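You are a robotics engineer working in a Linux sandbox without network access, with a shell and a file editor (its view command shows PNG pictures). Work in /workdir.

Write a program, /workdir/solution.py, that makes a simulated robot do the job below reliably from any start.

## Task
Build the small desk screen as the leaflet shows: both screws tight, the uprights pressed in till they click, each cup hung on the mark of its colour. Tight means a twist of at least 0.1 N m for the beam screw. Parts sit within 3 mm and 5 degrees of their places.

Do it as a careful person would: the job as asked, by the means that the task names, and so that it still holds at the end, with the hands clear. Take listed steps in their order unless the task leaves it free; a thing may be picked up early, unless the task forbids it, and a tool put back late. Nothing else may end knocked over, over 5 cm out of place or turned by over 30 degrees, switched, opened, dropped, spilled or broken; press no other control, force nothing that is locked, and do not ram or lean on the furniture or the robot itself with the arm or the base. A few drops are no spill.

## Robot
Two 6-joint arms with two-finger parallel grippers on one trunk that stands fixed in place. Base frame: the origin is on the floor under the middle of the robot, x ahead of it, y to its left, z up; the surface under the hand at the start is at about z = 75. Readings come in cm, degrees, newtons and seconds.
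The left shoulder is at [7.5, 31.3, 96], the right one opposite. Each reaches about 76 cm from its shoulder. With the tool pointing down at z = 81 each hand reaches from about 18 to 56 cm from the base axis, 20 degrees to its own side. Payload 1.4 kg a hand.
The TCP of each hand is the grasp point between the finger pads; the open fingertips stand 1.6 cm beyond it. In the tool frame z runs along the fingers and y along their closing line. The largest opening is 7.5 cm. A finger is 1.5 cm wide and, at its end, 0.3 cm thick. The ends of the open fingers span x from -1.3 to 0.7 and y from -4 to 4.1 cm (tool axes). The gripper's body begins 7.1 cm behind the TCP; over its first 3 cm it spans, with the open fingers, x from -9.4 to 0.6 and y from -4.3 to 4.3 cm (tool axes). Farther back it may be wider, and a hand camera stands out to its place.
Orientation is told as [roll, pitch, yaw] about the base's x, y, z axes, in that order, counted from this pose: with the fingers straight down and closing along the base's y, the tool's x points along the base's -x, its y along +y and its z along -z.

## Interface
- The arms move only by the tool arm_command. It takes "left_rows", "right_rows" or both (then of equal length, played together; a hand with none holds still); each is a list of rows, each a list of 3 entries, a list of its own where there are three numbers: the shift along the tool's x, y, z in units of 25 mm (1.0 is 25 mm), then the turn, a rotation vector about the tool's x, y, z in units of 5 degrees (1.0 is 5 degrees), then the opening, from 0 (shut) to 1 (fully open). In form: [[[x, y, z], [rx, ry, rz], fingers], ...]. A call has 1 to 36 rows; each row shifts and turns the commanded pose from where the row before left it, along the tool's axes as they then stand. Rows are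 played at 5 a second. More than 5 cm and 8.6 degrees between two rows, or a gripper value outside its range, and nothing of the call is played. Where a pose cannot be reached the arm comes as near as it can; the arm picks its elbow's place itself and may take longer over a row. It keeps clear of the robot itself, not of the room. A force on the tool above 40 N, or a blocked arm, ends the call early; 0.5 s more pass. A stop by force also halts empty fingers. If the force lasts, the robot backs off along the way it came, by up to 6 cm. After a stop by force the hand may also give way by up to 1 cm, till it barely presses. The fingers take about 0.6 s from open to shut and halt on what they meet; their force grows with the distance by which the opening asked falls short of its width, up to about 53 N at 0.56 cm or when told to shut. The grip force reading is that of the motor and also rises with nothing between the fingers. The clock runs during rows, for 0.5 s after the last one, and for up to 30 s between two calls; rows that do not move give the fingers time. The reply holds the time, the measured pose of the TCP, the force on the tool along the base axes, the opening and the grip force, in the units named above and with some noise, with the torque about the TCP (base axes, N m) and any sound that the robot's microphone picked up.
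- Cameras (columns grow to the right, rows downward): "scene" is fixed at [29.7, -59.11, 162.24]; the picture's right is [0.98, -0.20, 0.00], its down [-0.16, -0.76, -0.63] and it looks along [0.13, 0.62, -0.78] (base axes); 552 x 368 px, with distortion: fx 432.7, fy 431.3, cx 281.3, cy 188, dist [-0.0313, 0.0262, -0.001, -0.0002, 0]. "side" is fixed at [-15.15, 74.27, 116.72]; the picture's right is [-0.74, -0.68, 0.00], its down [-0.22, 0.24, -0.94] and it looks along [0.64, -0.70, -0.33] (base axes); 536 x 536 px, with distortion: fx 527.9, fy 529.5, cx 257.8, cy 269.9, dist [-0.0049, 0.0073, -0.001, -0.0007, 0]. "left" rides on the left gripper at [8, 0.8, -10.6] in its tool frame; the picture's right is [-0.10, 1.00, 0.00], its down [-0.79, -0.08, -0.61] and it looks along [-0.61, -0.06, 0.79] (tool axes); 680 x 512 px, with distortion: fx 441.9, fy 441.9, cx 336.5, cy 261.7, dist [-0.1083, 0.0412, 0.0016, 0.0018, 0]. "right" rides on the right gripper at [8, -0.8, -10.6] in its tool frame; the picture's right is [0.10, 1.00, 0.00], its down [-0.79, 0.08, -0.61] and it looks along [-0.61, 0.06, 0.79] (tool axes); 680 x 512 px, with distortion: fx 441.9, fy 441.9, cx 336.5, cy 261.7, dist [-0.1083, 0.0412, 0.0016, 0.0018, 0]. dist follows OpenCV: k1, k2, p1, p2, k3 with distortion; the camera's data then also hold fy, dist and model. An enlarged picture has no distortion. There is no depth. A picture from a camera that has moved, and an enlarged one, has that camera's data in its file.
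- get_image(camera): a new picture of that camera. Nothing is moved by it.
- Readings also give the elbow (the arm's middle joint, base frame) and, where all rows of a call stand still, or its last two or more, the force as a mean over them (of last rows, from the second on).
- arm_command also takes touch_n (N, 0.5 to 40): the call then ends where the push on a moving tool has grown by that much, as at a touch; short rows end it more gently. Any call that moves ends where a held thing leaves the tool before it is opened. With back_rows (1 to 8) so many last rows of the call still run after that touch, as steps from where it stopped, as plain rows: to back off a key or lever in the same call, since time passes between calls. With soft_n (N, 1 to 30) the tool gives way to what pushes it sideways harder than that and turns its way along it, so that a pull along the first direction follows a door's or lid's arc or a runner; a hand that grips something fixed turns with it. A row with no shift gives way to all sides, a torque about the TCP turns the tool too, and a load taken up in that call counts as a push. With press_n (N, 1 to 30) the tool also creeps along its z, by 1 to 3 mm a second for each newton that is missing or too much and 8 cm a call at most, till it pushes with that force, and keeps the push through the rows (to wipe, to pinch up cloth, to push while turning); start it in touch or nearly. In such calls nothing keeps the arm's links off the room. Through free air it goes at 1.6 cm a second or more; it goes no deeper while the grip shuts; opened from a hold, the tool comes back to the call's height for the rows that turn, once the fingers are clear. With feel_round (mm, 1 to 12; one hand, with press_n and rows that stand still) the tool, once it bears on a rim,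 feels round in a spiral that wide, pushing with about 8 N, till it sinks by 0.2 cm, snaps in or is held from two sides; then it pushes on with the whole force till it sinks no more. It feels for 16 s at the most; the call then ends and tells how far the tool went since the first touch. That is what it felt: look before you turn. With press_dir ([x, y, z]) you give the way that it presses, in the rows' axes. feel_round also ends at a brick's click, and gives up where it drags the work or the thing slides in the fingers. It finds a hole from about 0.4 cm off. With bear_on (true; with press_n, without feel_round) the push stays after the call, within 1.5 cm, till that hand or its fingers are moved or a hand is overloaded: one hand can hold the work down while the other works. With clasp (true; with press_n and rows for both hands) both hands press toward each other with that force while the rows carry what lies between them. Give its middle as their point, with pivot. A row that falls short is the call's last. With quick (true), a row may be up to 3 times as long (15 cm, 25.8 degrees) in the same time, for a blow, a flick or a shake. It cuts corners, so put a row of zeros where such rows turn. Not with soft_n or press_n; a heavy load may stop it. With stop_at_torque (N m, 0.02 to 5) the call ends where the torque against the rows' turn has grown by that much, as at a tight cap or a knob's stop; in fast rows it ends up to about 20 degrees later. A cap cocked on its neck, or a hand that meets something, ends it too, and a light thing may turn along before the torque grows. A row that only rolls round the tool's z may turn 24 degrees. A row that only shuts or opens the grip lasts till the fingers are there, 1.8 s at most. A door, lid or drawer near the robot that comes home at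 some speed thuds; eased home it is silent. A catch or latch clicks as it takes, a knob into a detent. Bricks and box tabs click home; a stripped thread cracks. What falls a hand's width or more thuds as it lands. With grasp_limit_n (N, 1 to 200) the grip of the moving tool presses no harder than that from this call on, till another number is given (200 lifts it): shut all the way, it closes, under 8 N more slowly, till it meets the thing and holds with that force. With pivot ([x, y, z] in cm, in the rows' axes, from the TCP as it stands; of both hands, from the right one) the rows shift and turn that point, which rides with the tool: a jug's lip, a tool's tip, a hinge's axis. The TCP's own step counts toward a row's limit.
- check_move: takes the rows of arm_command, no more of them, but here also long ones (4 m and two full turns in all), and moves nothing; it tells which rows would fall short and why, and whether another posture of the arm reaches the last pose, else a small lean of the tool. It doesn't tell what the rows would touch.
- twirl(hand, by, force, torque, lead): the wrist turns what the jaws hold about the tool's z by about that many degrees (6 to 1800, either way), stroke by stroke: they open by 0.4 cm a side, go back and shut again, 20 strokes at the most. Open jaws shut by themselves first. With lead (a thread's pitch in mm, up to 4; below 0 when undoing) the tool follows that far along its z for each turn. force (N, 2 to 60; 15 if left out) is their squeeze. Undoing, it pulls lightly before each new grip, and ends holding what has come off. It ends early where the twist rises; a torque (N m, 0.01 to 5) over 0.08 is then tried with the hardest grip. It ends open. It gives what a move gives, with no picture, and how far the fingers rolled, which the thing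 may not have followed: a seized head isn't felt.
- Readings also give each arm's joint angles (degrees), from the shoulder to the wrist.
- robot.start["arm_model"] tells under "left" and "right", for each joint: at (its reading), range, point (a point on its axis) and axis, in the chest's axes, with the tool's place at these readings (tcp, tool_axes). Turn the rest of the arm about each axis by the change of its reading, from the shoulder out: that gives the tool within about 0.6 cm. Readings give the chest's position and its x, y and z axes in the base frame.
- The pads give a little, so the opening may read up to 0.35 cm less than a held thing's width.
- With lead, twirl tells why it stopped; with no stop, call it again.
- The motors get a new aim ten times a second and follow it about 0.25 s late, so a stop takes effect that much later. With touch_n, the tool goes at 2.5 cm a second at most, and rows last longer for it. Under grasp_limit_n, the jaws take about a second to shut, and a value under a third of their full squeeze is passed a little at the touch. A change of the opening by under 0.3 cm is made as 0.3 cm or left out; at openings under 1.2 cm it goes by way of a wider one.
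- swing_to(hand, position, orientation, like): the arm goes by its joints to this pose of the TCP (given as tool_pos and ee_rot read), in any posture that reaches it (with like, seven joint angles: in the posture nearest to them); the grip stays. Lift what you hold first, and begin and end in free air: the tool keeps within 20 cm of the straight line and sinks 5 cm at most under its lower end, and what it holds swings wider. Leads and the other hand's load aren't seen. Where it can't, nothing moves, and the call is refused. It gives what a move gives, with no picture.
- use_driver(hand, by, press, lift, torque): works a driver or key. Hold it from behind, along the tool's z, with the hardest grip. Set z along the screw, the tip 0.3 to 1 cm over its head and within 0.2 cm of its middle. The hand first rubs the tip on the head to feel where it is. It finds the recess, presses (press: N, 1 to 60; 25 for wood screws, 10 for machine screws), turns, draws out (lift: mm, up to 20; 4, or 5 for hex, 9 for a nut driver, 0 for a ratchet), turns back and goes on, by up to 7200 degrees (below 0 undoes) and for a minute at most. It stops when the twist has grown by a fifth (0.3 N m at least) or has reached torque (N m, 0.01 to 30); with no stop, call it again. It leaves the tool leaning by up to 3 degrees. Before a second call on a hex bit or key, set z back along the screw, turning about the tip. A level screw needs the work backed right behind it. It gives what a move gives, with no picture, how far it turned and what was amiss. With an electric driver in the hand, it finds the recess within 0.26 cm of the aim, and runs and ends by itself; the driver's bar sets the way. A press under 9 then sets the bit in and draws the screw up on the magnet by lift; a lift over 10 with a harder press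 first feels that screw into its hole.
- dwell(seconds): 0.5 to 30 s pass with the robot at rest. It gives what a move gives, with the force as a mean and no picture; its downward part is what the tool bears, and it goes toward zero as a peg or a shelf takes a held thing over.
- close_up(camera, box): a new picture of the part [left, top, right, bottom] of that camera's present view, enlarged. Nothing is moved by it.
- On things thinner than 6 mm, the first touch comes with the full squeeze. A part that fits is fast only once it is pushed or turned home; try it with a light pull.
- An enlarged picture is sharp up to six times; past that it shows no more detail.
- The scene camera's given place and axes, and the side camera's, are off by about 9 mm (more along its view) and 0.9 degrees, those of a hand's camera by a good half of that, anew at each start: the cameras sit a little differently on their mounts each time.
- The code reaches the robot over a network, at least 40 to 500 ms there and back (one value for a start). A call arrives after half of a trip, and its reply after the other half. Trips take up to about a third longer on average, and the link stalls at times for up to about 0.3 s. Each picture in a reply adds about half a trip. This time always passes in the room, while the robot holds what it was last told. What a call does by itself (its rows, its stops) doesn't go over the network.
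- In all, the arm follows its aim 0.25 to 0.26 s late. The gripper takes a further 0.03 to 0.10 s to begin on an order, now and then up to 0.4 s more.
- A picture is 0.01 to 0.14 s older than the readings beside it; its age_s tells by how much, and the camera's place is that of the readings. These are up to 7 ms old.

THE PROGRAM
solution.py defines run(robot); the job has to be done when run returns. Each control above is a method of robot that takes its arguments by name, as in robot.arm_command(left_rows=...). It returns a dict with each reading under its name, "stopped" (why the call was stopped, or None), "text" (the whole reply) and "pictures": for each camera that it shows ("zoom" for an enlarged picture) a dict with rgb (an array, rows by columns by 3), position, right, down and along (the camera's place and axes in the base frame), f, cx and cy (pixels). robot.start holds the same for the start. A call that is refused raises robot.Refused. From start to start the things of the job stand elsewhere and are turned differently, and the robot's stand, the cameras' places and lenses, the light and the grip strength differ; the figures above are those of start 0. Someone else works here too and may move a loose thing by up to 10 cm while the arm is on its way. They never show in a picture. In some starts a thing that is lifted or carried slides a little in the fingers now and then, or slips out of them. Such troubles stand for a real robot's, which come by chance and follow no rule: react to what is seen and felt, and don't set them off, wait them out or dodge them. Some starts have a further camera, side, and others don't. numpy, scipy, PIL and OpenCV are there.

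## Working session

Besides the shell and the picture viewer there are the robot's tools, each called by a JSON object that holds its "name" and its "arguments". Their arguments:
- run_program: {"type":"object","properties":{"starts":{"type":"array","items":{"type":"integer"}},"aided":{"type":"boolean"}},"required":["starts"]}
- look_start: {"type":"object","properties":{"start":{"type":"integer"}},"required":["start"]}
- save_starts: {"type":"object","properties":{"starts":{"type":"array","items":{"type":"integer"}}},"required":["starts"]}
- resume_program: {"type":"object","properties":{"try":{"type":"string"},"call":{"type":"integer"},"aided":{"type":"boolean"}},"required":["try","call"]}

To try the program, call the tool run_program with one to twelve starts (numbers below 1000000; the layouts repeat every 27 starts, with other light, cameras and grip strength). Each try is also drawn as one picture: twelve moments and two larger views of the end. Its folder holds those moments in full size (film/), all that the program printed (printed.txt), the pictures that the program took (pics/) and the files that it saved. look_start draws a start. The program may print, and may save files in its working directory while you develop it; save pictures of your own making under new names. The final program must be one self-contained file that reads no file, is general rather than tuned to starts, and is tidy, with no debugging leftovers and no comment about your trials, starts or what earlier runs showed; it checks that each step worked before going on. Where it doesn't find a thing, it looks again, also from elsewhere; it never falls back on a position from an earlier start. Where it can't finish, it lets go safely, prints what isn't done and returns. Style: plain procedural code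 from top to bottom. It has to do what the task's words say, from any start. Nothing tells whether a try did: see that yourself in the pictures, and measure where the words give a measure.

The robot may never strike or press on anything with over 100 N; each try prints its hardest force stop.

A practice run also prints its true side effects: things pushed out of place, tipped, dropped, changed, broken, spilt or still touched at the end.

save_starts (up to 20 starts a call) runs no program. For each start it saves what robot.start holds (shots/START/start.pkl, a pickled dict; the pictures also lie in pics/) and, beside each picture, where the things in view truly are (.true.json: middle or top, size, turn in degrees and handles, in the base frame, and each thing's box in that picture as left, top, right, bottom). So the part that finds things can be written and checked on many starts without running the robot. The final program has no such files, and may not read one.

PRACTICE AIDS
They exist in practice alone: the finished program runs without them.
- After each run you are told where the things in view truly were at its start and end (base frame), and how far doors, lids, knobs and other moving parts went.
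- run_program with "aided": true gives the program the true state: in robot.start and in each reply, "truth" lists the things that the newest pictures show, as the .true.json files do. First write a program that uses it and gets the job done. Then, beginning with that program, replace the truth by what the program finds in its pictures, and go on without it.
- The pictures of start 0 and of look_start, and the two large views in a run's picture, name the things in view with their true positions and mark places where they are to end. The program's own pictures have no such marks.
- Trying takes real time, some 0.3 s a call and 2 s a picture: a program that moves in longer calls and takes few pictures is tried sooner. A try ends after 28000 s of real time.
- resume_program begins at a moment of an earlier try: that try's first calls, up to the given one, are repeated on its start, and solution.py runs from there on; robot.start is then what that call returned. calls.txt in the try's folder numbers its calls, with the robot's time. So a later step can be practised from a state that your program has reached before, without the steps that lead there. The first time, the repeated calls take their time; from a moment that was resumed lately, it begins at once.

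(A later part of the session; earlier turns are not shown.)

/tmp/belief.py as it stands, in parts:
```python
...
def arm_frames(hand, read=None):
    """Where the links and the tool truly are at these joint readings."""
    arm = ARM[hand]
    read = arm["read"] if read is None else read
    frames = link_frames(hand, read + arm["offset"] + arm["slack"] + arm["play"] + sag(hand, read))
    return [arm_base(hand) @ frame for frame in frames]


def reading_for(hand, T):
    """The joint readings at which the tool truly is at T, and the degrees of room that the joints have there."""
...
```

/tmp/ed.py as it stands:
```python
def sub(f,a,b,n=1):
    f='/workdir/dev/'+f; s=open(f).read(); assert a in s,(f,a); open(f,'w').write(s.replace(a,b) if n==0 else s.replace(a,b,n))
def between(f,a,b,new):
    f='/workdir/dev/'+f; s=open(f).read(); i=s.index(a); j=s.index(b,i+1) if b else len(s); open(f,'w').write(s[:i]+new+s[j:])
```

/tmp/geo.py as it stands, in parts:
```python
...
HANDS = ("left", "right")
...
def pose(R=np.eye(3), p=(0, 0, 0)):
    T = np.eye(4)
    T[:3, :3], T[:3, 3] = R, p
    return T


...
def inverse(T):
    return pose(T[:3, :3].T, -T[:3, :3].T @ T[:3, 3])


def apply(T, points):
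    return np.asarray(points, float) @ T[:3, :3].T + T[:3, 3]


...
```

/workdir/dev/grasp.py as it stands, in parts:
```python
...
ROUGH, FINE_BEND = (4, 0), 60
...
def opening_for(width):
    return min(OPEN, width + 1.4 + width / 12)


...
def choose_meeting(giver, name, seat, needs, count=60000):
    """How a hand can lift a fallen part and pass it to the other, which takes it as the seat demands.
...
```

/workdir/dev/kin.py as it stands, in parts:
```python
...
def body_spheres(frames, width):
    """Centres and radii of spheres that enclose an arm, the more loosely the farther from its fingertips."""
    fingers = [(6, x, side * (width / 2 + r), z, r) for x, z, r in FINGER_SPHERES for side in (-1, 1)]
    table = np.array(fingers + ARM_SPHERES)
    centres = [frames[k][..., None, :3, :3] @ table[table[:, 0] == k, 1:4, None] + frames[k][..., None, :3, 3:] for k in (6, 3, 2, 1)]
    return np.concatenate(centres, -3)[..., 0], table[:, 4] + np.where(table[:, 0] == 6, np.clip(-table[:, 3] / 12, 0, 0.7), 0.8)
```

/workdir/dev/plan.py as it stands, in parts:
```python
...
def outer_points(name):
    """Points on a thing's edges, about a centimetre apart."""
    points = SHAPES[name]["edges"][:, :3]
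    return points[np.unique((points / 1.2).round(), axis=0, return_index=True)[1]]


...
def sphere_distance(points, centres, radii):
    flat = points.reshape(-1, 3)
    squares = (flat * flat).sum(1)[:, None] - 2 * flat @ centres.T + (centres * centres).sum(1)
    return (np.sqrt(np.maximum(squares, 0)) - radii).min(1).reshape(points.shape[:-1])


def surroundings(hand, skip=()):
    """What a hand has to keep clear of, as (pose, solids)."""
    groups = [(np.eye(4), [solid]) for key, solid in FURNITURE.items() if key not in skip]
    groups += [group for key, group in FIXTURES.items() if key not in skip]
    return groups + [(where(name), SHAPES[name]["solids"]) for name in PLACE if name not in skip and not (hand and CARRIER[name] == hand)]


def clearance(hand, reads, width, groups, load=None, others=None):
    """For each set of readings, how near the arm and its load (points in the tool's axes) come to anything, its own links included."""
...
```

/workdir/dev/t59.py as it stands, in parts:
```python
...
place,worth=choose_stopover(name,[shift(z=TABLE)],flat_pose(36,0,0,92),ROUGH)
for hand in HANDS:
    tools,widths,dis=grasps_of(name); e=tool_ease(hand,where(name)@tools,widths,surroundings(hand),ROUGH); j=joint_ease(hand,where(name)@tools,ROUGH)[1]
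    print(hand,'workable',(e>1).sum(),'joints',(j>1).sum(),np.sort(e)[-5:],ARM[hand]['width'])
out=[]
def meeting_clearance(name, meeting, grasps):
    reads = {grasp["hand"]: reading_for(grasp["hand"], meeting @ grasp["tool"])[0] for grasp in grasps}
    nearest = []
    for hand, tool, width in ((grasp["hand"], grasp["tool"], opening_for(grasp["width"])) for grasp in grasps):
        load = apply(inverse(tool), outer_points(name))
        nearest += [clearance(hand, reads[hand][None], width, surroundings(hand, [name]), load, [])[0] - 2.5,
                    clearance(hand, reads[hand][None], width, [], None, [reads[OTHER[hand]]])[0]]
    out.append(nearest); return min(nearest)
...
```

```bash
cd /workdir/dev; cat kin.py haul.py
```

```text
from see import *
# ---------------------------------------------------------------- the arms' geometry

BASE = {"left": np.array([6.0, 30.0, 96.0]), "right": np.array([6.0, -30.0, 96.0])}
LINKS = np.array([[0, 0, 0], [2, 0, 0], [0, 0, 26.4], [24.5, 0, 6], [0, 0, -7.4], [0, 0, 0]])
AXES = [2, 1, 1, 1, 0, 2]
ZEROS = np.array([0, 0, 90, 90, 0, 0])
FLANGE = pose(DOWN, (-4.4, 0, -16.63))
LOWEST = np.array([-140, -80, 0, -88, -88, -118])
HIGHEST = np.array([140, 118, 160, 88, 88, 118])
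MASSES = [(1, (0, 0, 13), 1.0), (2, (14, 0, 5), 0.9), (3, (0, 0, -5), 0.4), (4, (0, 0, 0), 0.3), (6, (-3, 0, -9), 0.8)]
GIVE = [0, 0.04, 0.08, 0.37, 0.71]
FINGER_EDGES = [(-1, [(0.666, 0.388, 1.322), (0.691, 0.803, -1.14), (0.705, 2.542, -5.354), (0.683, 2.561, -6.247)]),
                (-1, [(0.527, 0.073, 1.668), (-0.675, 0.028, 1.452), (-4.519, 0.225, -2.992)]),
                (1, [(0.654, 0.277, 1.41), (0.682, 0.712, -1.135), (0.669, 2.31, -4.931), (0.425, 2.485, -6.505)]),
                (1, [(0.344, -0.044, 1.906), (-1.248, -0.071, 0.695), (-4.667, 0.158, -3.113)]),
                (1, [(0.747, -3.091, -6.349), (0.679, 2.467, -6.29)])]
FINGER_WAIST = [(0.7, 0, -1.14), (0.7, 0.78, -1.14), (-2.9, 0, -1.14), (-2.9, 0.4, -1.14)]
FINGER_TIP = [(0.68, 0, 1.65), (-0.75, 0, 1.65), (0.68, 0.33, 1.65), (-0.75, 0.3, 1.65)]
FINGER_ROOT = [(0.7, 0, -6.3), (0.7, 2.55, -5.2), (0.7, 2.55, -6.3), (-9.4, 0, -6.3), (-9.4, 0.5, -6.3), (-7.5, 0, -5.3)]
FINGER_PIECES = {side: [hull(np.array(FINGER_WAIST + end) * [1, side, 1], 0.1) for end in (FINGER_TIP, FINGER_ROOT)] for side in (-1, 1)}
FINGER_SPHERES = [(0.5, 1.47, 0.17), (-0.6, 1.47, 0.17), (0.45, 0.5, 0.26), (-0.5, 0.5, 0.24), (-1.35, 0.5, 0.22),
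                  (0.35, -0.8, 0.37), (-1, -0.8, 0.33), (-2.3, -0.8, 0.3), (0.1, -2.4, 0.65), (-1.9, -2.4, 0.5),
                  (-3.6, -2.4, 0.4), (-0.2, -4.1, 1.0), (-3, -4.1, 0.8), (-5.3, -4.1, 0.6), (-0.5, -5.6, 1.3),
                  (-3.5, -5.6, 1.0), (-6.3, -5.6, 0.9), (-8.7, -5.8, 0.7)]
ARM_SPHERES = ([(6, x, y, -8.2, 1.9) for x in (-1.2, -4.4, -7.6) for y in (-2.8, 0, 2.8)]
               + [(6, -4.4, 0, -12, 3.5), (6, -4.4, 0, -16.6, 3.5), (6, 2, 0, -12, 1), (6, 5, 0, -12, 1.2), (6, 8.7, 0, -11.6, 2.4)]
               + [(3, 0, 0, 0, 4), (3, 0, 0, -4, 3.5), (3, 6.5, 0, -7.4, 4.2), (2, 0, 0, 0, 5)]
               + [(2, x, 0, 6, 3) for x in (2, 6, 10, 14, 18, 21)] + [(1, 0, 0, z, 3.5) for z in (4, 10, 16, 21)])
HAND_SPHERES = 2 * len(FINGER_SPHERES) + sum(sphere[0] == 6 for sphere in ARM_SPHERES)


def link_frames(hand, angles):
    """The frames of the six joints and of the tool, for any number of sets of joint angles."""
    angles = np.radians(np.asarray(angles, float) - ZEROS)
    T, frames = pose(p=BASE[hand]), []
    for j, axis in enumerate(AXES):
        step = np.zeros(angles.shape[:-1] + (4, 4)) + pose(p=LINKS[j])
        u, v, c, s = (axis + 1) % 3, (axis + 2) % 3, np.cos(angles[..., j]), np.sin(angles[..., j])
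        step[..., u, u], step[..., u, v], step[..., v, u], step[..., v, v] = c, -s, s, c
        T = T @ step
        frames.append(T)
    return frames + [T @ FLANGE]


def joints_for(hand, T):
    """Joint angles that put the tool at T (any number of poses), and how far the arm is from stretched."""
    x, z = T[..., :3, 0], T[..., :3, 2]
    wrist = T[..., :3, 3] - 16.63 * z - 4.4 * x - BASE[hand]
    first = np.arctan2(wrist[..., 1], wrist[..., 0])
    out = np.stack([np.cos(first), np.sin(first), 0 * first], -1)
    side = np.cross(Z, out)
    pitch = np.arctan2(-(z * out).sum(-1), -z[..., 2])
    reach, rise = (wrist * out).sum(-1) - 2 + 7.4 * np.sin(pitch), wrist[..., 2] + 7.4 * np.cos(pitch)
    upper, fore, span = 26.4, np.hypot(24.5, 6), np.hypot(reach, rise)
    bend = np.arccos(np.clip((span ** 2 - upper ** 2 - fore ** 2) / (2 * upper * fore), -1, 1))
    second = np.arctan2(reach, rise) - np.arctan2(fore * np.sin(bend), upper + fore * np.cos(bend))
    third = bend + np.arctan2(6, 24.5)
    fifth = np.arcsin(np.clip((z * side).sum(-1), -1, 1))
    axle = out * np.cos(pitch)[..., None] - Z * np.sin(pitch)[..., None]
    sixth = np.arctan2((np.cross(axle, x) * z).sum(-1), -(axle * x).sum(-1))
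    angles = np.degrees(np.stack([first, second, third, pitch + np.pi - second - third, fifth, sixth], -1))
    return angles, upper + fore - span


def sag(hand, angles):
    """How far the links hang below what the motors read, by their own weight."""
    frames, droop = link_frames(hand, angles), np.zeros(np.shape(angles))
    for link, point, mass in MASSES:
        place = frames[link][..., :3, :] @ np.r_[point, 1]
        for j in range(1, min(link + 1, 5)):
            lever = np.cross(Z, place - frames[j][..., :3, 3])
            droop[..., j] += GIVE[j] * 0.0981 * mass * (lever * frames[j][..., :3, AXES[j]]).sum(-1)
    return droop


def camera_mount(hand):
    along = unit(np.array([-0.6093, -0.0598 * SIDE[hand], 0.7907]))
    right = np.array([-0.0976 * SIDE[hand], 0.9952, 0])
    right = unit(right - along * (right @ along))
    return pose(np.c_[right, np.cross(along, right), along], (7.955, 0.782 * SIDE[hand], -10.63))


def finger_outline(hand, width):
    edges = []
    for side, corners in FINGER_EDGES:
        corners = (np.array(corners) + [0, width / 2, 0]) * [1, side * SIDE[hand], 1]
        edges += [line(a, b, X, X) for a, b in zip(corners, corners[1:])]
    return shape([], edges)


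def body_solids(frames, width, with_camera):
    """The parts of an arm that may hide something from a camera."""
    tool = frames[6]
    solids = [(tool @ shift(y=side * width / 2),) + piece for side in (-1, 1) for piece in FINGER_PIECES[side]]
    solids += [(tool,) + box((-9.4, -6.4, -10.1), (0.85, 6.4, -6.15))]
    if with_camera:
        solids += [(tool,) + drum(-4.4, 0, 3.2, -20, -10), (tool,) + box((-2, -2.6, -13.5), (10.7, 2.6, -9.7)),
                   (frames[3],) + box((-3.5, -3.5, -11), (10, 3.5, 3.5)), (frames[2],) + box((-4, -3, 2), (24, 3, 9))]
    return solids


def body_spheres(frames, width):
    """Centres and radii of spheres that enclose an arm, the more loosely the farther from its fingertips."""
    fingers = [(6, x, side * (width / 2 + r), z, r) for x, z, r in FINGER_SPHERES for side in (-1, 1)]
    table = np.array(fingers + ARM_SPHERES)
    centres = [frames[k][..., None, :3, :3] @ table[table[:, 0] == k, 1:4, None] + frames[k][..., None, :3, 3:] for k in (6, 3, 2, 1)]
    return np.concatenate(centres, -3)[..., 0], table[:, 4] + np.where(table[:, 0] == 6, np.clip(-table[:, 3] / 12, 0, 0.7), 0.8)
from handle import *
# ---------------------------------------------------------------- bringing the foot within reach
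# Pulled by one stud, the foot trails like a cart whose axle lies TRAIL behind that stud.

TRAIL = 18.0
SITE, SITE_ROOM = np.array([39.5, 1.0, -145.0]), np.array([2.5, 3.0, 14.0])
IN_THE_WAY = ["rail", "beam"] + list(CUPS)
SCREEN = [box((-21, -8, 0), (21, 8, 1)), box((-21, -3, 0), (21, 3, 22))]


def trailing_places(foot, tracks):
    """The foot's places (x, y, yaw) as its stud follows each of the tracks."""
    axle, places = apply(foot, (STUD - TRAIL, 0, 0))[:2], []
    for stud in np.moveaxis(tracks, -2, 0):
        along = unit(stud - axle)
        axle = stud - TRAIL * along
        places.append(np.concatenate([stud - STUD * along, np.degrees(np.arctan2(along[..., 1:], along[..., :1]))], -1))
    return np.stack(places, -2)


def plan_haul(skip):
    """Places through which the foot can be pulled to the building site, clear of the things that stay."""
    foot = where("foot")
    start, part = stud_of(foot)[:2], np.linspace(0, 1, 25)[1:, None]
    ends = stud_of(flat_poses(SITE))[:2] + RANDOM.normal(size=(1500, 1, 2)) * 3.5
    bends = RANDOM.normal(size=(1500, 1, 2)) * np.linalg.norm(ends - start, axis=-1, keepdims=True) / 6
    places = trailing_places(foot, start + (ends - start) * part + 4 * part * (1 - part) * bends)
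    cost = (((places[:, -1] - SITE) / SITE_ROOM) ** 2).sum(1) + (bends[:, 0] ** 2).sum(1) / 20
    places, cost = places[np.argsort(cost)[:200]], np.sort(cost)[:200]
    rim = [(x, y, 0.5) for x in np.linspace(-17, 17, 12) for y in (-5, 5)] + [(x, y, 0.5) for x in (-19, 19) for y in (-2, 2)]
    poses = shift(z=TABLE) @ flat_poses(places[:, 1::2])
    points = np.array(rim) @ poses[..., :3, :3].swapaxes(-1, -2) + poses[..., None, :3, 3]
    nearest = np.min([thing_distance(points, *group).min(-1) for group in surroundings("right", skip + ["foot", "table", "leaflet", "screwdriver"])], 0)
    cost += 3 * np.maximum(2.5 - nearest.min(1), 0) ** 2 + 10 * np.maximum(1.2 - nearest.min(1), 0) + np.maximum(4 - nearest[:, -1], 0) ** 2
    cost += np.maximum(21 - points[:, -1, :24, 0].min(1), 0) ** 2
    trace("  haul plan", places[cost.argmin(), -1], cost.min(), nearest[cost.argmin()].min())  #dbg
    return shift(z=TABLE) @ flat_poses(places[cost.argmin()])


def swept_space(poses, tool):
    """Spheres that the foot and the hand on its stud pass through."""
    centres, radii = body_spheres(arm_frames("right", reading_for("right", poses @ tool)[0]), 2)
    plate = np.vstack([apply(T, [(x, y, 1) for x in range(-18, 19, 3) for y in (-3, 3)]) for T in poses])
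    low = centres[..., 2] - radii < TABLE + 12
    return np.vstack([plate, centres[low]]), np.r_[np.full(len(plate), 2.5), (radii + 0 * low)[low]]


def clear_the_way(robot):
    """Set aside the parts that lie where the foot has to pass."""
    poses = np.vstack([where("foot")[None], plan_haul(IN_THE_WAY)])
    swept = swept_space(poses, choose_grasp("right", "foot", poses[-1:], (0, 0), IN_THE_WAY)["tool"])
    for name in 3 * IN_THE_WAY:
        if name in PLACE and sphere_distance(apply(where(name), outer_points(name)), *swept).min() < 1.2:
            place, worth = choose_stopover(name, lying_ways(name)[:1], poses[-1] @ SEATS[name], (3, FINE_BEND), swept, [(poses[-1], SCREEN)])
            if worth > HOPELESS or place is not None and has_fallen(name):
                move_part(robot, name, place)
            checkpoint("parked_" + name)  #dbg


def stud_of(foot):
    return foot[..., :3, 3] + STUD * foot[..., :3, 0]


def trail_to(stud):
    """The foot's pose once its stud has been pulled straight to this point."""
    track = np.linspace(stud_of(where("foot")), stud, 5)[1:, :2]
    return shift(z=TABLE) @ flat_poses(trailing_places(where("foot"), track)[-1])


def drag_foot(robot, poses):
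    """Pull the foot through these poses with the hand that grips its stud, pushing as hard as it takes."""
    tool, force = inverse(where("foot")) @ where("right"), 9.0
    for _ in range(10):
        stud = stud_of(where("foot"))
        ahead = np.linalg.norm(stud_of(poses) - stud, axis=1)
        if ahead[-1] < 1 or ahead.argmin() == len(poses) - 1 or ARM["right"]["width"] < 0.8 or ARM["right"]["lost"]:
            break
        goal = trail_to(stud_of(poses[np.flatnonzero(ahead < max(3.5, ahead.min() + 1)).max()]))
        heading = unit(stud_of(goal) - stud)
        glide(robot, "right", goal @ tool, 0.7, force * heading)
        reached = stud_of(where("right") @ inverse(tool))
        force = min(force + 1.5 * (stud_of(goal) - reached) @ heading, 22)
        PLACE["foot"] = trail_to(reached)
        loosen_flat("foot", 0.8, 3)
        loosen(("right", "slack"), [0.2, 0.2, 0.2, 0.6, 0.6, 0.3])
        look(robot, "right", ["foot"])
        trace("  haul", where("foot")[:2, 3], yaw_of(where("foot")), "force", force, "slip", gap(where("foot") @ tool, where("right")), ARM["right"]["width"])  #dbg


def haul_foot(robot):
    """Pull the foot by its right stud, a stretch at a time, to where both hands can work on it."""
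    for _ in range(10):
        poses = plan_haul([])
        lengths = np.linalg.norm(stud_of(poses) - stud_of(where("foot")), axis=1)
        if lengths[-1] < 2:
            return True
        poses = poses[lengths < 0.01 + lengths[-1] / np.ceil(lengths[-1] / 13)]
        grasp = choose_grasp("right", "foot", shift(-5) @ poses[-1:], (0, 0))
        if reach_for(robot, "foot", grasp):
            if grip(robot, "foot", grasp):
                drag_foot(robot, poses)
            let_go(robot, "right", "foot", None)
            loosen_flat("foot", 0.5, 2)
            if not is_there(robot, "right", "foot"):
                relocate(robot, "foot")
        if "foot" not in PLACE:
            break
    return False
```

```bash
cd /workdir/dev; cat > /tmp/e.py <<'EOF'
import ed
ed.between('grasp.py','def meeting_clearance','def choose_meeting','''def meeting_clearance(name, meeting, grasps):
    """How near the arms come to things and to each other while both have their fingers round a part at this pose."""
    nearest, bodies = [], []
    for hand, tool, width in ((grasp["hand"], grasp["tool"], opening_for(grasp["width"])) for grasp in grasps):
        read, load = reading_for(hand, meeting @ tool)[0], apply(inverse(tool), outer_points(name))
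        nearest.append(clearance(hand, read[None], width, surroundings(hand, [name]), load, [])[0] - 2.5)
        bodies.append(body_spheres(arm_frames(hand, read), width))
    return min(*nearest, (sphere_distance(bodies[0][0], *bodies[1]) - bodies[0][1]).min() - 1)


''')
EOF
PYTHONPATH=. python3 /tmp/e.py; grep -n "def meeting_clearance" -A12 grasp.py; cat ed.py; python3 - <<'EOF'
s=open('/workdir/dev/t59.py').read()
i=s.index('out=[]')
s=s[:i]+'''for hand in HANDS:
    print(hand, bool(choose_meeting(hand,name,place,ROUGH)))
'''
open('/workdir/dev/t59.py','w').write(s)
EOF
OMP_NUM_THREADS=1 python3 t59.py 041_start8 spacer_1 2>&1 | tail -12; OMP_NUM_THREADS=1 python3 t59.py 041_start9 teal_slat 2>&1 | tail
```

```text
199:def meeting_clearance(name, meeting, grasps):
200-    """How near the arms come to things and to each other while both have their fingers round a part at this pose."""
201-    nearest, bodies = [], []
202-    for hand, tool, width in ((grasp["hand"], grasp["tool"], opening_for(grasp["width"])) for grasp in grasps):
203-        read, load = reading_for(hand, meeting @ tool)[0], apply(inverse(tool), outer_points(name))
204-        nearest.append(clearance(hand, read[None], width, surroundings(hand, [name]), load, [])[0] - 2.5)
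205-        bodies.append(body_spheres(arm_frames(hand, read), width))
206-    return min(*nearest, (sphere_distance(bodies[0][0], *bodies[1]) - bodies[0][1]).min() - 1)
207-
208-
209-def choose_meeting(giver, name, seat, needs, count=60000):
210-    """How a hand can lift a fallen part and pass it to the other, which takes it as the seat demands.
211-
def sub(f,a,b,n=1):
    f='/workdir/dev/'+f; s=open(f).read(); assert a in s,(f,a); open(f,'w').write(s.replace(a,b) if n==0 else s.replace(a,b,n))
def between(f,a,b,new):
    f='/workdir/dev/'+f; s=open(f).read(); i=s.index(a); j=s.index(b,i+1) if b else len(s); open(f,'w').write(s[:i]+new+s[j:])
  stopover spacer 1 [48.89 16.89 75.00] -168.29 appeal -35.00 -35.00 6.75 cost 0.34 2500
left workable 20 joints 316 [8. 8. 8. 8. 8.] 0.57
right workable 0 joints 179 [-10.4  -9.7  -9.1  -9.   -8.9] 0.57
  meetings 159 3264 2501
  meeting left spacer 1 [38.35 6.94 88.27] 4.17 (([0.65 0.30 1.50] 3.00) ([-0.11 -0.60 2.85] 5.20))
left True
right False
  stopover teal slat [48.73 52.45 75.00] 170.57 appeal -35.00 -35.00 6.67 cost 0.06 1120
left workable 25 joints 30 [8. 8. 8. 8. 8.] 0.61
right workable 0 joints 0 [-2234.8 -2233.9 -2224.  -2215.2 -2208.2] 0.5
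left False
right False
```

```bash
cd /workdir/dev; cat mate.py; ls /workdir/runs/041_start*/cp_*
```

```text
from haul import *
# ---------------------------------------------------------------- putting a part in its seat
# For each kind: the places on it where it first meets what takes it; then, for each narrow place
# that it has to pass, how far above its seat that is and the miss allowed along and about its axes.

SCREW_START = 0.52
TIPS = {"spacer": [(0, 0, 0)], "beam": [(-STUD, 0, 0), (STUD, 0, 0)], "screw": [(0, 0, -2)], "upright": [(0, 0, -1.8)],
        "slat": [(-16.5, 0, 0), (16.5, 0, 0)], "rail": [(-POST, 0, 0), (POST, 0, 0)]}
GATES = {"spacer": [(4.0, [0.05, 0.05, 0.12, 1.2, 1.2, 90])],
         "beam": [(1.0, [0.05, 0.05, 0.12, 1, 0.4, 0.25])],
         "screw": [(2.0, [0.04, 0.04, 0.1, 2, 2, 90])],
         "upright": [(1.8, [0.04, 0.04, 0.12, 0.8, 0.8, 1])],
         "slat": [(1.1, [0.05, 0.08, 0.25, 1.2, 0.7, 0.28]), (0, [0.12, 0.08, 0.25, 1.2, 0.7, 0.28])],
         "rail": [(1.1, [0.06, 0.06, 0.12, 1.5, 0.4, 0.25])],
         "cup": [(1.5, [0.15, 0.06, 0.15, 1, 1.5, 1])]}
SUPPORTS = {"screw": ["beam"], "upright": ["beam"], "slat": UPRIGHTS, "rail": UPRIGHTS, "cup": ["rail"]}


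def tips_of(name):
    return np.array([(0, CUPS[name][1] - LIP, CUPS[name][2] - 1.9)] if name in CUPS else TIPS[kind_of(name)])


def tip_of(name):
    return shift(*np.mean(tips_of(name), 0))


def gates_of(name):
    stack = SEATS["rail"][2, 3] - SEATS[name][2, 3] if name in SLATS else 0
    return [(stack + height, np.array(room)) for height, room in GATES[kind_of(name)]]


def entry_of(name):
    """How high above its seat a part first meets what takes it."""
    return gates_of(name)[0][0]


def seat_of(name):
    """Where a part belongs in the room, going by the parts that take it."""
    supports = SUPPORTS.get(kind_of(name), [])
    if supports == UPRIGHTS:
        left, right = (apply(where(upright), (0, 0, 14.2)) for upright in UPRIGHTS)
        along = unit(right - left)
        across = unit(np.cross(Z, along))
        return pose(np.c_[along, across, np.cross(along, across)], (left + right) / 2) @ inverse(SEATS["rail"]) @ SEATS[name]
    return where(supports[0]) @ inverse(SEATS[supports[0]]) @ SEATS[name] if supports else where("foot") @ SEATS[name]


def seat_miss(name):
    """How the part stands to its seat, in the seat's axes."""
    return gap(seat_of(name), where(name))


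def tip_misses(name):
    """How far each tip of the part is from its place, in the seat's axes."""
    return apply(inverse(seat_of(name)) @ where(name), tips_of(name)) - tips_of(name)


def is_down_to(name, height):
    """Whether each tip of the part is over its place, and less than this high above it."""
    return (abs(tip_misses(name)[:, :2]) < 1.1).all() and tip_misses(name)[:, 2].max() < height


def after_contact(hand):
    """Pressing may have shifted things a little: the arm in its play, the foot on the table, a part in the fingers."""
    loosen((hand, "slack"), np.full(6, 0.1))
    loosen_flat("foot", 0.03, 0.1)
    if held_by(hand):
        loosen_grip(held_by(hand), 0.03, 1.2 if held_by(hand) in SLATS else 0.4)


def post_watcher(robot, hand, name):
    """Bring the other hand's camera to where it sees the part meet its seat."""
    seat, entry = seat_of(name), entry_of(name)
    tips = apply(shift(z=entry + 0.3) @ seat, tips_of(name))
    points = [tip + offset for tip in tips for offset in 1.3 * np.array([X, -X, Y, -Y, 0 * Z])]
    others = reading_for(hand, np.array([tool_for(name, shift(z=up) @ seat) for up in (entry, entry + 3, entry / 2, 0)]))[0]
    span = np.linalg.norm(tips[0] - tips[-1])
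    set_grip(robot, OTHER[hand], 0.5)
    for _ in range(2):
        goal = viewpoint(OTHER[hand], points, (15 + span / 2, 42 + span), 20, others, camera_pose(hand)[:3, 2], [name], 2.5)
        if goal is not None and travel(robot, OTHER[hand], goal):
            return True
    return False


def watch(robot, name, eyes):
    """Look closely at a part and at its seat; tells for each of the two whether it was seen."""
    spots = [(tip, 3.5 if name in SPACERS else 2.5) for tip in apply(where(name), tips_of(name))]
    loosen(name, [0.01, 0.01, 0.01, 0.1, 0.1, 0.1])
    seen = {"part": False, "seat": False}
    for eye in eyes:
        shares = look(robot, eye, ["foot", *SUPPORTS.get(kind_of(name), []), name], spots)
        seen["part"] |= shares[name] > 0
        seen["seat"] |= any(shares[support] > 0 for support in SUPPORTS.get(kind_of(name), ["foot"]))
        trace("  watch", eye, name, list(shares.values()), seat_miss(name), "sd", np.sqrt(np.diag(relative_rates(name, "foot") @ COVER @ relative_rates(name, "foot").T)))  #dbg
    return seen


def shoulder_lines(hand, name):
    """How far each tip of the part moves for one degree of the shoulder."""
    return np.array([joint_rates(arm_frames(hand), shift(*tip))[:3] @ SHOULDER for tip in apply(where(name), tips_of(name))])


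def waiting_place(hand, name, height, room, aside=(0, 0)):
    """Where a part waits above a narrow place, so that a turn of the shoulder alone takes its tips through.

    A long part waits tilted, as its far end will sink faster. A slat that is between the uprights isn't pulled back.
    """
    lines, heights = shoulder_lines(hand, name), tip_misses(name)[:, 2]
    if name in SLATS and heights.min() < entry_of(name) - 0.25:
        heights = np.where(heights < height - 0.25, heights, np.maximum(heights, height + 0.4))
    else:
        level = height - 0.6 * (name in SLATS)
        heights = level + (height + 2 * room[2] - level) * lines[:, 2] / lines[:, 2].max()
    slope = np.degrees((heights[0] - heights[-1]) / max(np.ptp(tips_of(name)[:, 0]), 1))
    back = (heights.mean() - height) * lines.mean(0) / lines[:, 2].mean()
    return shift(*back) @ seat_of(name) @ shift(*aside, height) @ spin(Y, slope)


def line_up(robot, hand, name, eyes, height, room, aside):
    """Hold a part at its waiting place, by turns nudging it and looking; tells whether it is near."""
    tip = tip_of(name)
    for attempt in range(6):
        goal = waiting_place(hand, name, height, room, aside)
        miss = np.linalg.norm(gap(where(name) @ tip, goal @ tip) / room)
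        if not still_held(robot, hand, name) or reading_for(hand, tool_for(name, goal))[1] < 0:
            return False
        if attempt == 5 or attempt and miss < 1.2 + 0.4 * attempt:
            return miss < 4
        if pose_distance(where(name), goal) > 1.2:
            glide(robot, hand, tool_for(name, shift(z=0.2) @ goal), 0.4)
        settle(robot, hand, goal @ tip, PLACE[name] @ tip, room, 14)
        watch(robot, name, eyes)


def dip(robot, hand, name, height):
    """Lower the part by the shoulder alone, till each tip is down to this height above its place or one is far below that."""
    for extra in (0.2, 0.6, 1.0, 1.5, 2.0):
        left = tip_misses(name)[:, 2] - height
        if left.max() < 0.05 or left.min() < (-3 if name in SLATS else -0.7):
            break
        rest, angle = rest_aim(hand, ARM[hand]["read"]), (left / -shoulder_lines(hand, name)[:, 2]).max()
        play(robot, hand, [rest + SHOULDER * (FRICTION + extra + angle / 2)] * 2 + [rest + SHOULDER * angle / 2])
        trace("   dip", extra, seat_miss(name), tip_misses(name)[:, 2])  #dbg
    after_contact(hand)


def fetch(robot, name):
    """Take a part in a way that suits its seat, by way of another place if that makes it easier; tells whether it is in a hand."""
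    seat, rise = seat_of(name) @ shift(z=SCREW_START * (name in SCREWS)), entry_of(name) + 2
    needs = rise, FINE_BEND
    direct = best_grasp(name, seat @ likenesses(name), needs)["appeal"]
    if direct < COMFORTABLE and name not in SCREWS + UPRIGHTS:
        place, worth = choose_stopover(name, lying_ways(name), seat, needs)
        if worth > max(HOPELESS, direct + 2) and not move_part(robot, name, place):
            return False
    grasp = pick_up(robot, name, seat, needs, max(4, rise - seat_miss(name)[2]) if CARRIER[name] == "foot" else 4)
    if grasp:
        relabel(name, inverse(grasp["goal"]) @ seat)
    elif name in PLACE and has_fallen(name) and direct < HOPELESS:
        place, worth = choose_stopover(name, lying_ways(name), where(name), ROUGH)
        if worth > HOPELESS:
            move_part(robot, name, place)
    return bool(grasp)


def present(robot, hand, name):
    """Hold a part a little above its seat; tells which cameras see it there."""
    staging = shift(0, -2, entry_of(name) + 1.4) if name in CUPS else shift(z=entry_of(name) + 2)
    if not carry(robot, hand, name, seat_of(name) @ staging):
        return []
    eyes = [hand] + [OTHER[hand]] * post_watcher(robot, hand, name)
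    if not watch(robot, name, eyes)["seat"]:
        relocate(robot, "foot")
        return []
    sunk = entry_of(name) + 0.6 - tip_misses(name)[:, 2].min()
    if sunk > 0:
        glide(robot, hand, shift(z=sunk + 0.4) @ where(hand), 0.4)
    glide(robot, hand, tool_for(name, shift(z=0.35) @ waiting_place(hand, name, *gates_of(name)[0])), 0.4)
    return eyes


def pass_gate(robot, hand, name, eyes, height, room):
    """Bring the tips of a part past a narrow place, trying a little to one side or another where one bears on its rim."""
    depth = 0.5 if name in SLATS else 0.4
    for attempt in range(6):
        misses = tip_misses(name)
        if misses[:, 2].max() < height - depth / 2 or np.ptp(misses[:, 2]) > 3.5:
            break
        in_line = attempt == 0 and height < entry_of(name) and abs(misses[:, 1]).max() < 0.1
        if not in_line and not line_up(robot, hand, name, eyes, height, room, RANDOM.normal(size=2) * 0.06 * (attempt > 1)):
            break
        dip(robot, hand, name, height - depth)
        watch(robot, name, eyes)
        trace("ENTER", name, attempt, height, tip_misses(name), seat_miss(name))  #dbg
    return CARRIER.get(name) == hand and is_down_to(name, height - depth / 2)


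def lower(robot, hand, name, eyes, height):
    """Lower a part that has entered its seat till it is this high above it, or gets no farther."""
    stalls = 0
    while seat_miss(name)[2] > height + 0.1 and stalls < 2:
        before = seat_miss(name)[2]
        goal = max(before - 1.5, height - 0.1)
        glide(robot, hand, tool_for(name, shift(z=goal) @ seat_of(name)), 0.3, -3 * Z)
        trace("LOWER", seat_miss(name))  #dbg
        stalls += seat_miss(name)[2] > (before + goal) / 2
    after_contact(hand)
    watch(robot, name, eyes)
/workdir/runs/041_start0/cp_dropped_brown slat.pkl
/workdir/runs/041_start0/cp_fallen.pkl
/workdir/runs/041_start2/cp_dropped_beam.pkl
/workdir/runs/041_start2/cp_fallen.pkl
/workdir/runs/041_start4/cp_dropped_beam.pkl
/workdir/runs/041_start5/cp_dropped_note.pkl
/workdir/runs/041_start5/cp_fallen.pkl
/workdir/runs/041_start6/cp_dropped_upright 1.pkl
/workdir/runs/041_start6/cp_fallen.pkl
/workdir/runs/041_start7/cp_dropped_spacer 1.pkl
/workdir/runs/041_start7/cp_fallen.pkl
/workdir/runs/041_start8/cp_dropped_spacer 1.pkl
/workdir/runs/041_start8/cp_fallen.pkl
/workdir/runs/041_start9/cp_dropped_teal slat.pkl
/workdir/runs/041_start9/cp_fallen.pkl
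```

```bash
cd /workdir/dev; PYTHONPATH=. python3 -c "
import ed
ed.sub('grasp.py','along * min(length / 4, 3)','along * min(length / 4, 7)')
"; (OMP_NUM_THREADS=1 python3 t59.py 041_start9 teal_slat 2>&1 | tail -7) & OMP_NUM_THREADS=1 python3 dry.py 3 11 2>&1 | tail -30; wait
```

```text
  stopover teal slat [48.83 52.12 75.00] -175.09 appeal -35.00 -35.00 6.67 cost 0.05 1120
left workable 25 joints 30 [8. 8. 8. 8. 8.] 0.61
right workable 0 joints 0 [-2224.  -2212.5 -2208.6 -2206.3 -2198.8] 0.5
left False
right False
3 ok [] t2007 pics417 cpu96 site [37.3  1. ] -134 | so rail[ 40 -40]e6.3 so beam[44 52]e6.3 so pen[ 39 -24]e6.0 haul:relocate block so brown[52  4]e5.2 so beige[52  5]e6.3 so teal [50  1]e6.3 pen:m.8
11 ok [] t1995 pics417 cpu69 site [37.4  2. ] -137 | so rail[ 37 -36]e6.3 so beam[44 52]e2.5 so pen[ 39 -25]e5.5 haul:relocate block so brown[44 -5]e5.2 so beige[51  4]e6.3 so teal [46 -5]e6.2
```

```bash
cd /workdir/dev; cat survey.py look.py screw.py
```

```text
from look import *
# ---------------------------------------------------------------- looking for things

LAID_OUT = ["foot", "beam", "rail", *CUPS, *SLATS[::-1], *SPACERS, "group"]
ZONES = [("left", 58, 5), ("right", 38, -14), ("left", 60, 33), ("right", 52, -20), ("left", 35, 30)]
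TUMBLES = {"spacer": [(X, 0), (X, 90)], "screw": [(X, 83)], "upright": [(X, 90), (Y, 90)], "slat": [(X, 90), (X, 0)],
           "beam": [(X, 0), (X, 90)], "rail": [(X, 0), (X, 90), (X, -90), (X, 180)], "cup": [(X, 0), (X, 90), (Y, 90), (Y, -90)]}
ON_THE_HOOK = {"pen": [(X, -72)], "clip": [(X, -56), (X, 174)], "note": [(X, -65), (X, 174)]}


def lying_ways(name, fallen=False):
    """The ways in which a part can be laid on the bare table, or can have fallen there."""
    turns = [spin(*tumble) for tumble in TUMBLES.get(kind_of(name), [(X, 0)]) + ON_THE_HOOK.get(name, []) * fallen]
    edges = SHAPES[name]["edges"]
    return [shift(z=TABLE - (apply(T, edges[:, :3])[:, 2] - edges[:, 12] * edges[:, 6:9].any(1)).min()) @ T for T in turns]


def search_from(robot, hand, points, distances, wanted, across=None):
    """Look at these points of the table, follow the known things there and search for the wanted ones."""
    goal = viewpoint(hand, points, distances, 55, across=across, margin=2.2)
    if goal is None or not travel(robot, hand, goal):
        return
    view = take_view(robot, hand)
    for name in riders_of(None):
        follow(hand, [view], name, 0.65)
    shades = colour_shades(hand, view)
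    for name, ways in wanted.items():
        if name not in PLACE:
            discover(hand, view, shades, name, ways)
    show(hand, [view])  #dbg


def zone_points(x, y, depth=9, width=21):
    return [(x + a * depth, y + b * width, TABLE + 2) for a, b in product((-1, 0, 1), repeat=2)]


def nearer_hand(point):
    hand = "left" if point[1] > 0 else "right"
    return OTHER[hand] if held_by(hand) else hand


def seek(robot, wanted, zones, rounds=3):
    """Search the zones for things, given with the ways they may lie, and look closer at whatever was only glimpsed."""
    GLIMPSES.clear()
    for number, (hand, points) in enumerate(rounds * zones):
        if all(name in PLACE for name in wanted):
            break
        search_from(robot, hand, points, (30, 60), wanted, None if number < len(zones) else RANDOM.normal(size=3))
        for name in list(wanted) * ((number + 1) % len(zones) == 0):
            for _, place in sorted(GLIMPSES.pop(name, []), key=lambda glimpse: -glimpse[0])[:2]:
                if name not in PLACE:
                    points = apply(place, 1.15 * outer_points(name))
                    search_from(robot, nearer_hand(place[:3, 3]), points[RANDOM.integers(len(points), size=24)], (22, 55), wanted)
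    return all(name in PLACE for name in wanted)


def ungroup(base, riders):
    """Tell a thing and the parts that ride on it apart."""
    believe(base, "group", np.eye(4), np.zeros(6))
    attach(base, None)
    forget("group")
    for name, place in riders.items():
        believe(name, base, place, [0.05, 0.05, 0.03, 1, 1, 2] if base == "block" else [0.04, 0.04, 0.04, 0.3, 0.3, 0.3])


def table_zones():
    return [(hand, zone_points(x, y)) for hand, x, y in ZONES]


def survey(robot):
    """Find all the parts, keeping above whatever may stand on the table."""
    FIXTURES["unseen"] = (np.eye(4), [box((24, -55, TABLE), (80, 60, 93))])
    for hand in HANDS:
        set_grip(robot, hand, 5)
        follow_fingers(hand, take_view(robot, hand))
        set_grip(robot, hand, 0.5)
    SHAPES["group"] = group_shape("block", FITTINGS)
    if not seek(robot, {name: [shift(z=TABLE + 0.6 * (name in SLATS))] for name in LAID_OUT}, table_zones()):
        return False
    ungroup("block", FITTINGS)
    FIXTURES["rest"] = (sorted(map(where, SLATS), key=lambda T: T[0, 3])[1], REST)
    del FIXTURES["unseen"]
    return True


def is_confirmed(robot, name):
    """Look at a thing that was just found from another side, and forget it if it doesn't fit from there."""
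    points, hand = apply(where(name), 1.15 * outer_points(name)), nearer_hand(where(name)[:3, 3])
    sight = (where(name) - camera_pose(hand))[:3, 3]
    goal = viewpoint(hand, points[RANDOM.integers(len(points), size=24)], (22, 55), 50, across=sight, skip=[name], margin=2.2)
    if goal is not None and travel(robot, hand, goal):
        view = take_view(robot, hand)
        for other in riders_of(None):
            if not follow(hand, [view], other, 0.62) and other == name:
                forget(name)
        show(hand, [view])  #dbg
    return name in PLACE


def find_again(robot, name):
    """Search for a thing that is no longer where it was, together with what rides on it; first near that place."""
    last, riders, ways = where(name), riders_of(name), lying_ways(name, True)
    if CARRIER[name] is None and tilt_of(last) < 8 and name != "foot":
        ways = [shift(z=last[2, 3])] + [way for way in ways if abs(way - shift(z=last[2, 3])).max() > 0.2]
    top = max(apply(where(other), outer_points(other))[:, 2].max() for other in [name, *riders])
    points = apply(last, outer_points(name))
    low, high = points.min(0) - 10, points.max(0) + 10
    FIXTURES["unseen"] = (np.eye(4), [box((*low[:2], TABLE), (*high[:2], TABLE + 7 if CARRIER[name] in HANDS else top))])
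    for other in [*riders, name]:
        forget(other)
    target = "group" if riders else name
    SHAPES["group"] = group_shape(name, riders)
    near = zone_points(*last[:2, 3], *(high - low)[:2] / 3)
    zones = [(hand, near) for hand in (nearer_hand(last[:3, 3]), nearer_hand(last[:3, 3] + 20 * Y))]
    trace("FIND AGAIN", name, last[:3, 3])  #dbg
    for hand in HANDS:
        if not held_by(hand):
            set_grip(robot, hand, 0.5)
    for last_try in (False, False, True):
        found = seek(robot, {target: ways}, zones[:1], 2) or seek(robot, {target: ways}, zones[1:] + table_zones(), 2)
        if not found or last_try or is_confirmed(robot, target):
            break
    if found and riders:
        ungroup(name, riders)
    del FIXTURES["unseen"]
    trace("FOUND", name, found, *([where(name)[:3, 3], tilt_of(where(name)), against_truth()] if found else []))  #dbg
    return found
from plan import *
# ---------------------------------------------------------------- looking


def take_view(robot, hand):
    loosen_arms(0.025)
    return make_view(robot.get_image(camera=hand)["pictures"][hand])


def take_close_views(robot, hand, view, spots):
    """Enlarged pictures round spots, each a point of the room and a radius."""
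    views = []
    for point, radius in spots:
        point = apply(inverse(camera_pose(hand)), [point])
        half = np.clip(radius * view["f"][0] / max(point[0, 2], 1), 45, 200) * view["size"] / view["size"][1]
        if in_picture(view, point)[0] and half[1] < 200:
            middle = np.clip(project(view, point)[0], half, view["size"] - half)
            corners = np.r_[middle - half, middle + half].round().astype(int).tolist()
            views.append(make_view(robot.close_up(camera=hand, box=corners)["pictures"]["zoom"]))
    return views


def look(robot, hand, names, spots=()):
    """Take pictures with one hand and follow these things in them; tells the share of each that was seen."""
    view = take_view(robot, hand)
    views = [view] + take_close_views(robot, hand, view, spots)
    shares = {name: follow(hand, views, name, 0.5, True) for name in names}
    show(hand, views)  #dbg
    return shares


def viewpoint(hand, points, distances, steepness, others=None, across=None, skip=(), margin=3.5):
    """Joint readings from which the hand's camera sees the points well, or None.

    The camera looks down at about the given steepness, across a given direction if one is given,
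    and the arm keeps clear of the other one at each of the readings others.
    """
    count, middle = 10000, np.mean(points, 0)
    azimuth, rise = RANDOM.uniform(-np.pi, np.pi, count), np.radians(np.clip(RANDOM.normal(steepness, 15, count), 8, 88))
    sight = np.c_[np.cos(azimuth) * np.cos(rise), np.sin(azimuth) * np.cos(rise), -np.sin(rise)]
    distance = RANDOM.uniform(*distances, count)
    right = unit(np.cross(sight, Z))
    cameras = np.zeros((count, 4, 4)) + np.eye(4)
    aside = Rotation.from_euler("zyx", RANDOM.normal((0, 0, -17), (30, 14, 6), (count, 3)), degrees=True).as_matrix()
    cameras[:, :3, :3] = np.stack([right, np.cross(sight, right), sight], -1) @ aside
    cameras[:, :3, 3] = middle - sight * distance[:, None]
    reads, room = reading_for(hand, cameras @ inverse(ARM[hand]["mount"]))
    local = (np.array(points) - cameras[:, None, :3, 3]) @ cameras[:, :3, :3]
    u, v = abs(local[..., 0]) / np.maximum(local[..., 2], 1), local[..., 1] / np.maximum(local[..., 2], 1)
    framed = ((u < 0.7) & (abs(v) < 0.54) & ((v < -0.16) | (u > 0.22 + 0.8 * v + ARM[hand]["width"] / 26))).mean(1)
    merit = 3 * framed - distance / 30 - abs(np.degrees(rise) - steepness) / 50
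    merit -= (joint_distance(reads, ARM[hand]["read"]) + joint_distance(reads, HOME)) / 150
    if across is not None:
        merit += abs(np.cross(unit(sight * [1, 1, 0]), unit(across * [1, 1, 0]))[:, 2])
    ranked, order = np.array([k for k in np.argsort(-merit) if room[k] > 5]), []
    for first in range(0, min(len(ranked), 1200), 150):
        if len(order) < 20:
            some = ranked[first:first + 150]
            order += list(some[clearance(hand, reads[some], ARM[hand]["width"], surroundings(hand), load_points(hand), others) > margin])
    other = OTHER[hand]
    solids = body_solids(arm_frames(other, None if others is None else others[0]), ARM[other]["width"], True)
    solids += [(where(name),) + solid for name in PLACE if name not in skip for solid in SHAPES[name]["solids"]]
    order = order[:30]
    for k in order:
        merit[k] -= 3 * hidden(local[k], [(inverse(cameras[k]) @ solid[0],) + solid[1:] for solid in solids]).mean()
    trace("  viewpoint", hand, middle, len(order), *([] if not len(order) else [cameras[max(order, key=merit.__getitem__)][:3, 3], merit[order].max(), framed[max(order, key=merit.__getitem__)]]))  #dbg
    return reads[max(order, key=merit.__getitem__)] if order else None
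from mate import *
# ---------------------------------------------------------------- turning a screw with the fingers
# The tool leans so that its fingertips are right under the wrist, which can then roll it round the screw by itself.

TIGHT, WRIST_DRAG = 0.13, 0.05
LONG_STROKE, SHORT_STROKE = (84, 28, -28, -84), (27, 9, -9, -27)
RUNNING_TWISTS = []
HEAD_GRASP = grasp_pose((0, 0, 0), 0, 11) @ shift(-0.25, 0, -1.65)


def wrist_stroke(hand, read, rolls):
    """Readings that follow on from read, with the wrist at each of the rolls and the fingertips in their place."""
    pivot, reads = inverse(HEAD_GRASP), []
    goal = (arm_frames(hand, read)[6] @ pivot)[:3, 3]
    for roll in rolls:
        read = np.r_[read[:5], roll]
        for _ in range(4):
            frames = arm_frames(hand, read)
            point = (frames[6] @ pivot)[:3, 3]
            read[3:5] += np.linalg.solve(joint_rates(frames, shift(*point))[:2, 3:5], (goal - point)[:2])
        reads.append(read)
    return np.array(reads)


def stroke_start(hand, name, height, roll):
    """The tool's pose at which a stroke begins, with the fingertips this high above the beam."""
    head = seat_of(name)[:3, 3] + (height + 0.22) * Z
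    out = head - BASE[hand]
    middle = reading_for(hand, flat_pose(*head[:2], np.degrees(np.arctan2(out[1], out[0])), head[2]) @ HEAD_GRASP)[0]
    return arm_frames(hand, wrist_stroke(hand, middle, [roll])[0])[6]


def roll_to(robot, hand, roll, push=0 * Z):
    read = ARM[hand]["read"]
    return track(robot, hand, wrist_stroke(hand, read, np.linspace(read[5], roll, 3 + int(abs(roll - read[5]) / 8))[1:]), push)


def loosen_beam(name):
    """Allow for the beam's having tilted and swung about this screw."""
    spread = carry_over(inverse(SEATS["beam"]) @ SEATS[name]) * [0.05, 0.05, 0.1, 0.5, 2.5, 3.5]
    COVER[SLOT["beam"], SLOT["beam"]] += spread @ spread.T


def beam_is_raised():
    return tip_misses("beam")[:, 2].max() > 0.4


def watch_head(robot, hand, name):
    """Look how far a screw still stands out of the beam, and whether the first one has jolted the beam."""
    loosen(name, [0, 0, 0.05, 0, 0, 0])
    if look(robot, hand, ["foot", "beam", name], small_spot(name))["beam"] < 0.7 and name == SCREWS[0]:
        loosen_beam(name)
        look(robot, hand, ["beam", "foot", name], small_spot(name))
        trace("BEAM DOUBT", seat_miss("beam"), tip_misses("beam"))  #dbg


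def square_beam(robot, name):
    """Guide the beam from side to side between loose fingers, so that an end that rides on its stud drops over it."""
    grasp = best_grasp("beam", seat_of("beam")[None], ROUGH)
    hand = grasp["hand"]
    if grasp["appeal"] > HOPELESS and reach_for(robot, "beam", grasp):
        for aside, spare in ((0, 1.5), (0, 0.3), (0.4, 0.3), (-0.4, 0.3), (0, 0.3), (0, 1.5)):
            set_grip(robot, hand, grasp["width"] + spare)
            glide(robot, hand, seat_of("beam") @ shift(0, aside, 0.5) @ grasp["tool"], 0.1)
        draw_back(robot, hand)
        after_contact(hand)
        loosen_beam(name)
        look(robot, hand, ["beam", "foot"])
        trace("SQUARED", seat_miss("beam"), tip_misses("beam"))  #dbg
        go_home(robot, hand)


def pinch_head(robot, hand, name, roll):
    """Set the fingertips on the beam beside a screw's head, with the wrist at this roll, and shut them."""
    roll_to(robot, hand, roll)
    take_aim(robot, hand)
    watch_head(robot, hand, name)
    goal = stroke_start(hand, name, 0.08, roll)
    tip = inverse(goal) @ shift(*(goal @ inverse(HEAD_GRASP))[:3, 3])
    settle(robot, hand, goal @ tip, tip, [0.1, 0.1, 0.1, 3, 3, 10], 6)
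    play(robot, hand, [rest_aim(hand, ARM[hand]["read"]) + SHOULDER * (FRICTION + 0.6)] * 2)
    set_grip(robot, hand, 0)


def turn_head(robot, hand, name, rolls):
    """Pinch the head and turn it from the first of the rolls to the last; gives the twist that is felt at each of the others."""
    pinch_head(robot, hand, name, rolls[0])
    twists = []
    for roll in rolls[1:]:
        if 0.75 < ARM[hand]["width"] < 1.2 and not ARM[hand]["lost"]:
            reply = roll_to(robot, hand, roll, -3.5 * Z)
            lever = (where(hand) - seat_of(name))[:3, 3] / 100
            twists.append(reply[hand + "_ft_torque"][2] + np.cross(lever, reply[hand + "_ft_force"])[2])
    PLACE[name] = PLACE[name] @ shift(z=-np.clip((rolls[0] - ARM[hand]["read"][5]) / 3600, 0, max(seat_miss(name)[2], 0)))
    trace("STROKE", "h", seat_miss(name)[2], screws_truth(), "w", ARM[hand]["width"], np.array(twists), "head", apply(inverse(where(hand)), seat_of(name)[:3, 3]))  #dbg
    relax(robot, hand)
    set_grip(robot, hand, 2.6)
    take_aim(robot, hand)
    after_contact(hand)
    return np.array(twists)


def tighten(robot, hand, name):
    """Turn a screw down till its head is on the beam and, in three strokes, resists with more than the twist asked for."""
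    if beam_is_raised():
        square_beam(robot, name)
    ARM[hand]["grip"] = 2.6
    if not travel_to(robot, hand, stroke_start(hand, name, 2.5, LONG_STROKE[0])):
        return False
    watch_head(robot, hand, name)
    glide(robot, hand, stroke_start(hand, name, 0.4, LONG_STROKE[0]), 0.4)
    near, firm, empty = False, 0, 0
    for _ in range(26):
        twists = turn_head(robot, hand, name, SHORT_STROKE if near else LONG_STROKE)
        empty = 0 if len(twists) else empty + 1
        if seat_miss(name)[2] > 0.2:
            RUNNING_TWISTS.extend(twists)
        elif len(twists) > 1:
            excess = twists.max() - np.median(RUNNING_TWISTS + [WRIST_DRAG])
            firm, near = firm + (excess > TIGHT), excess > 0.6 * TIGHT
        if firm == 3 or empty == 3 or beam_is_raised():
            break
    glide(robot, hand, shift(z=3) @ where(hand), 0.6)
    return firm > 0 and not beam_is_raised()
```

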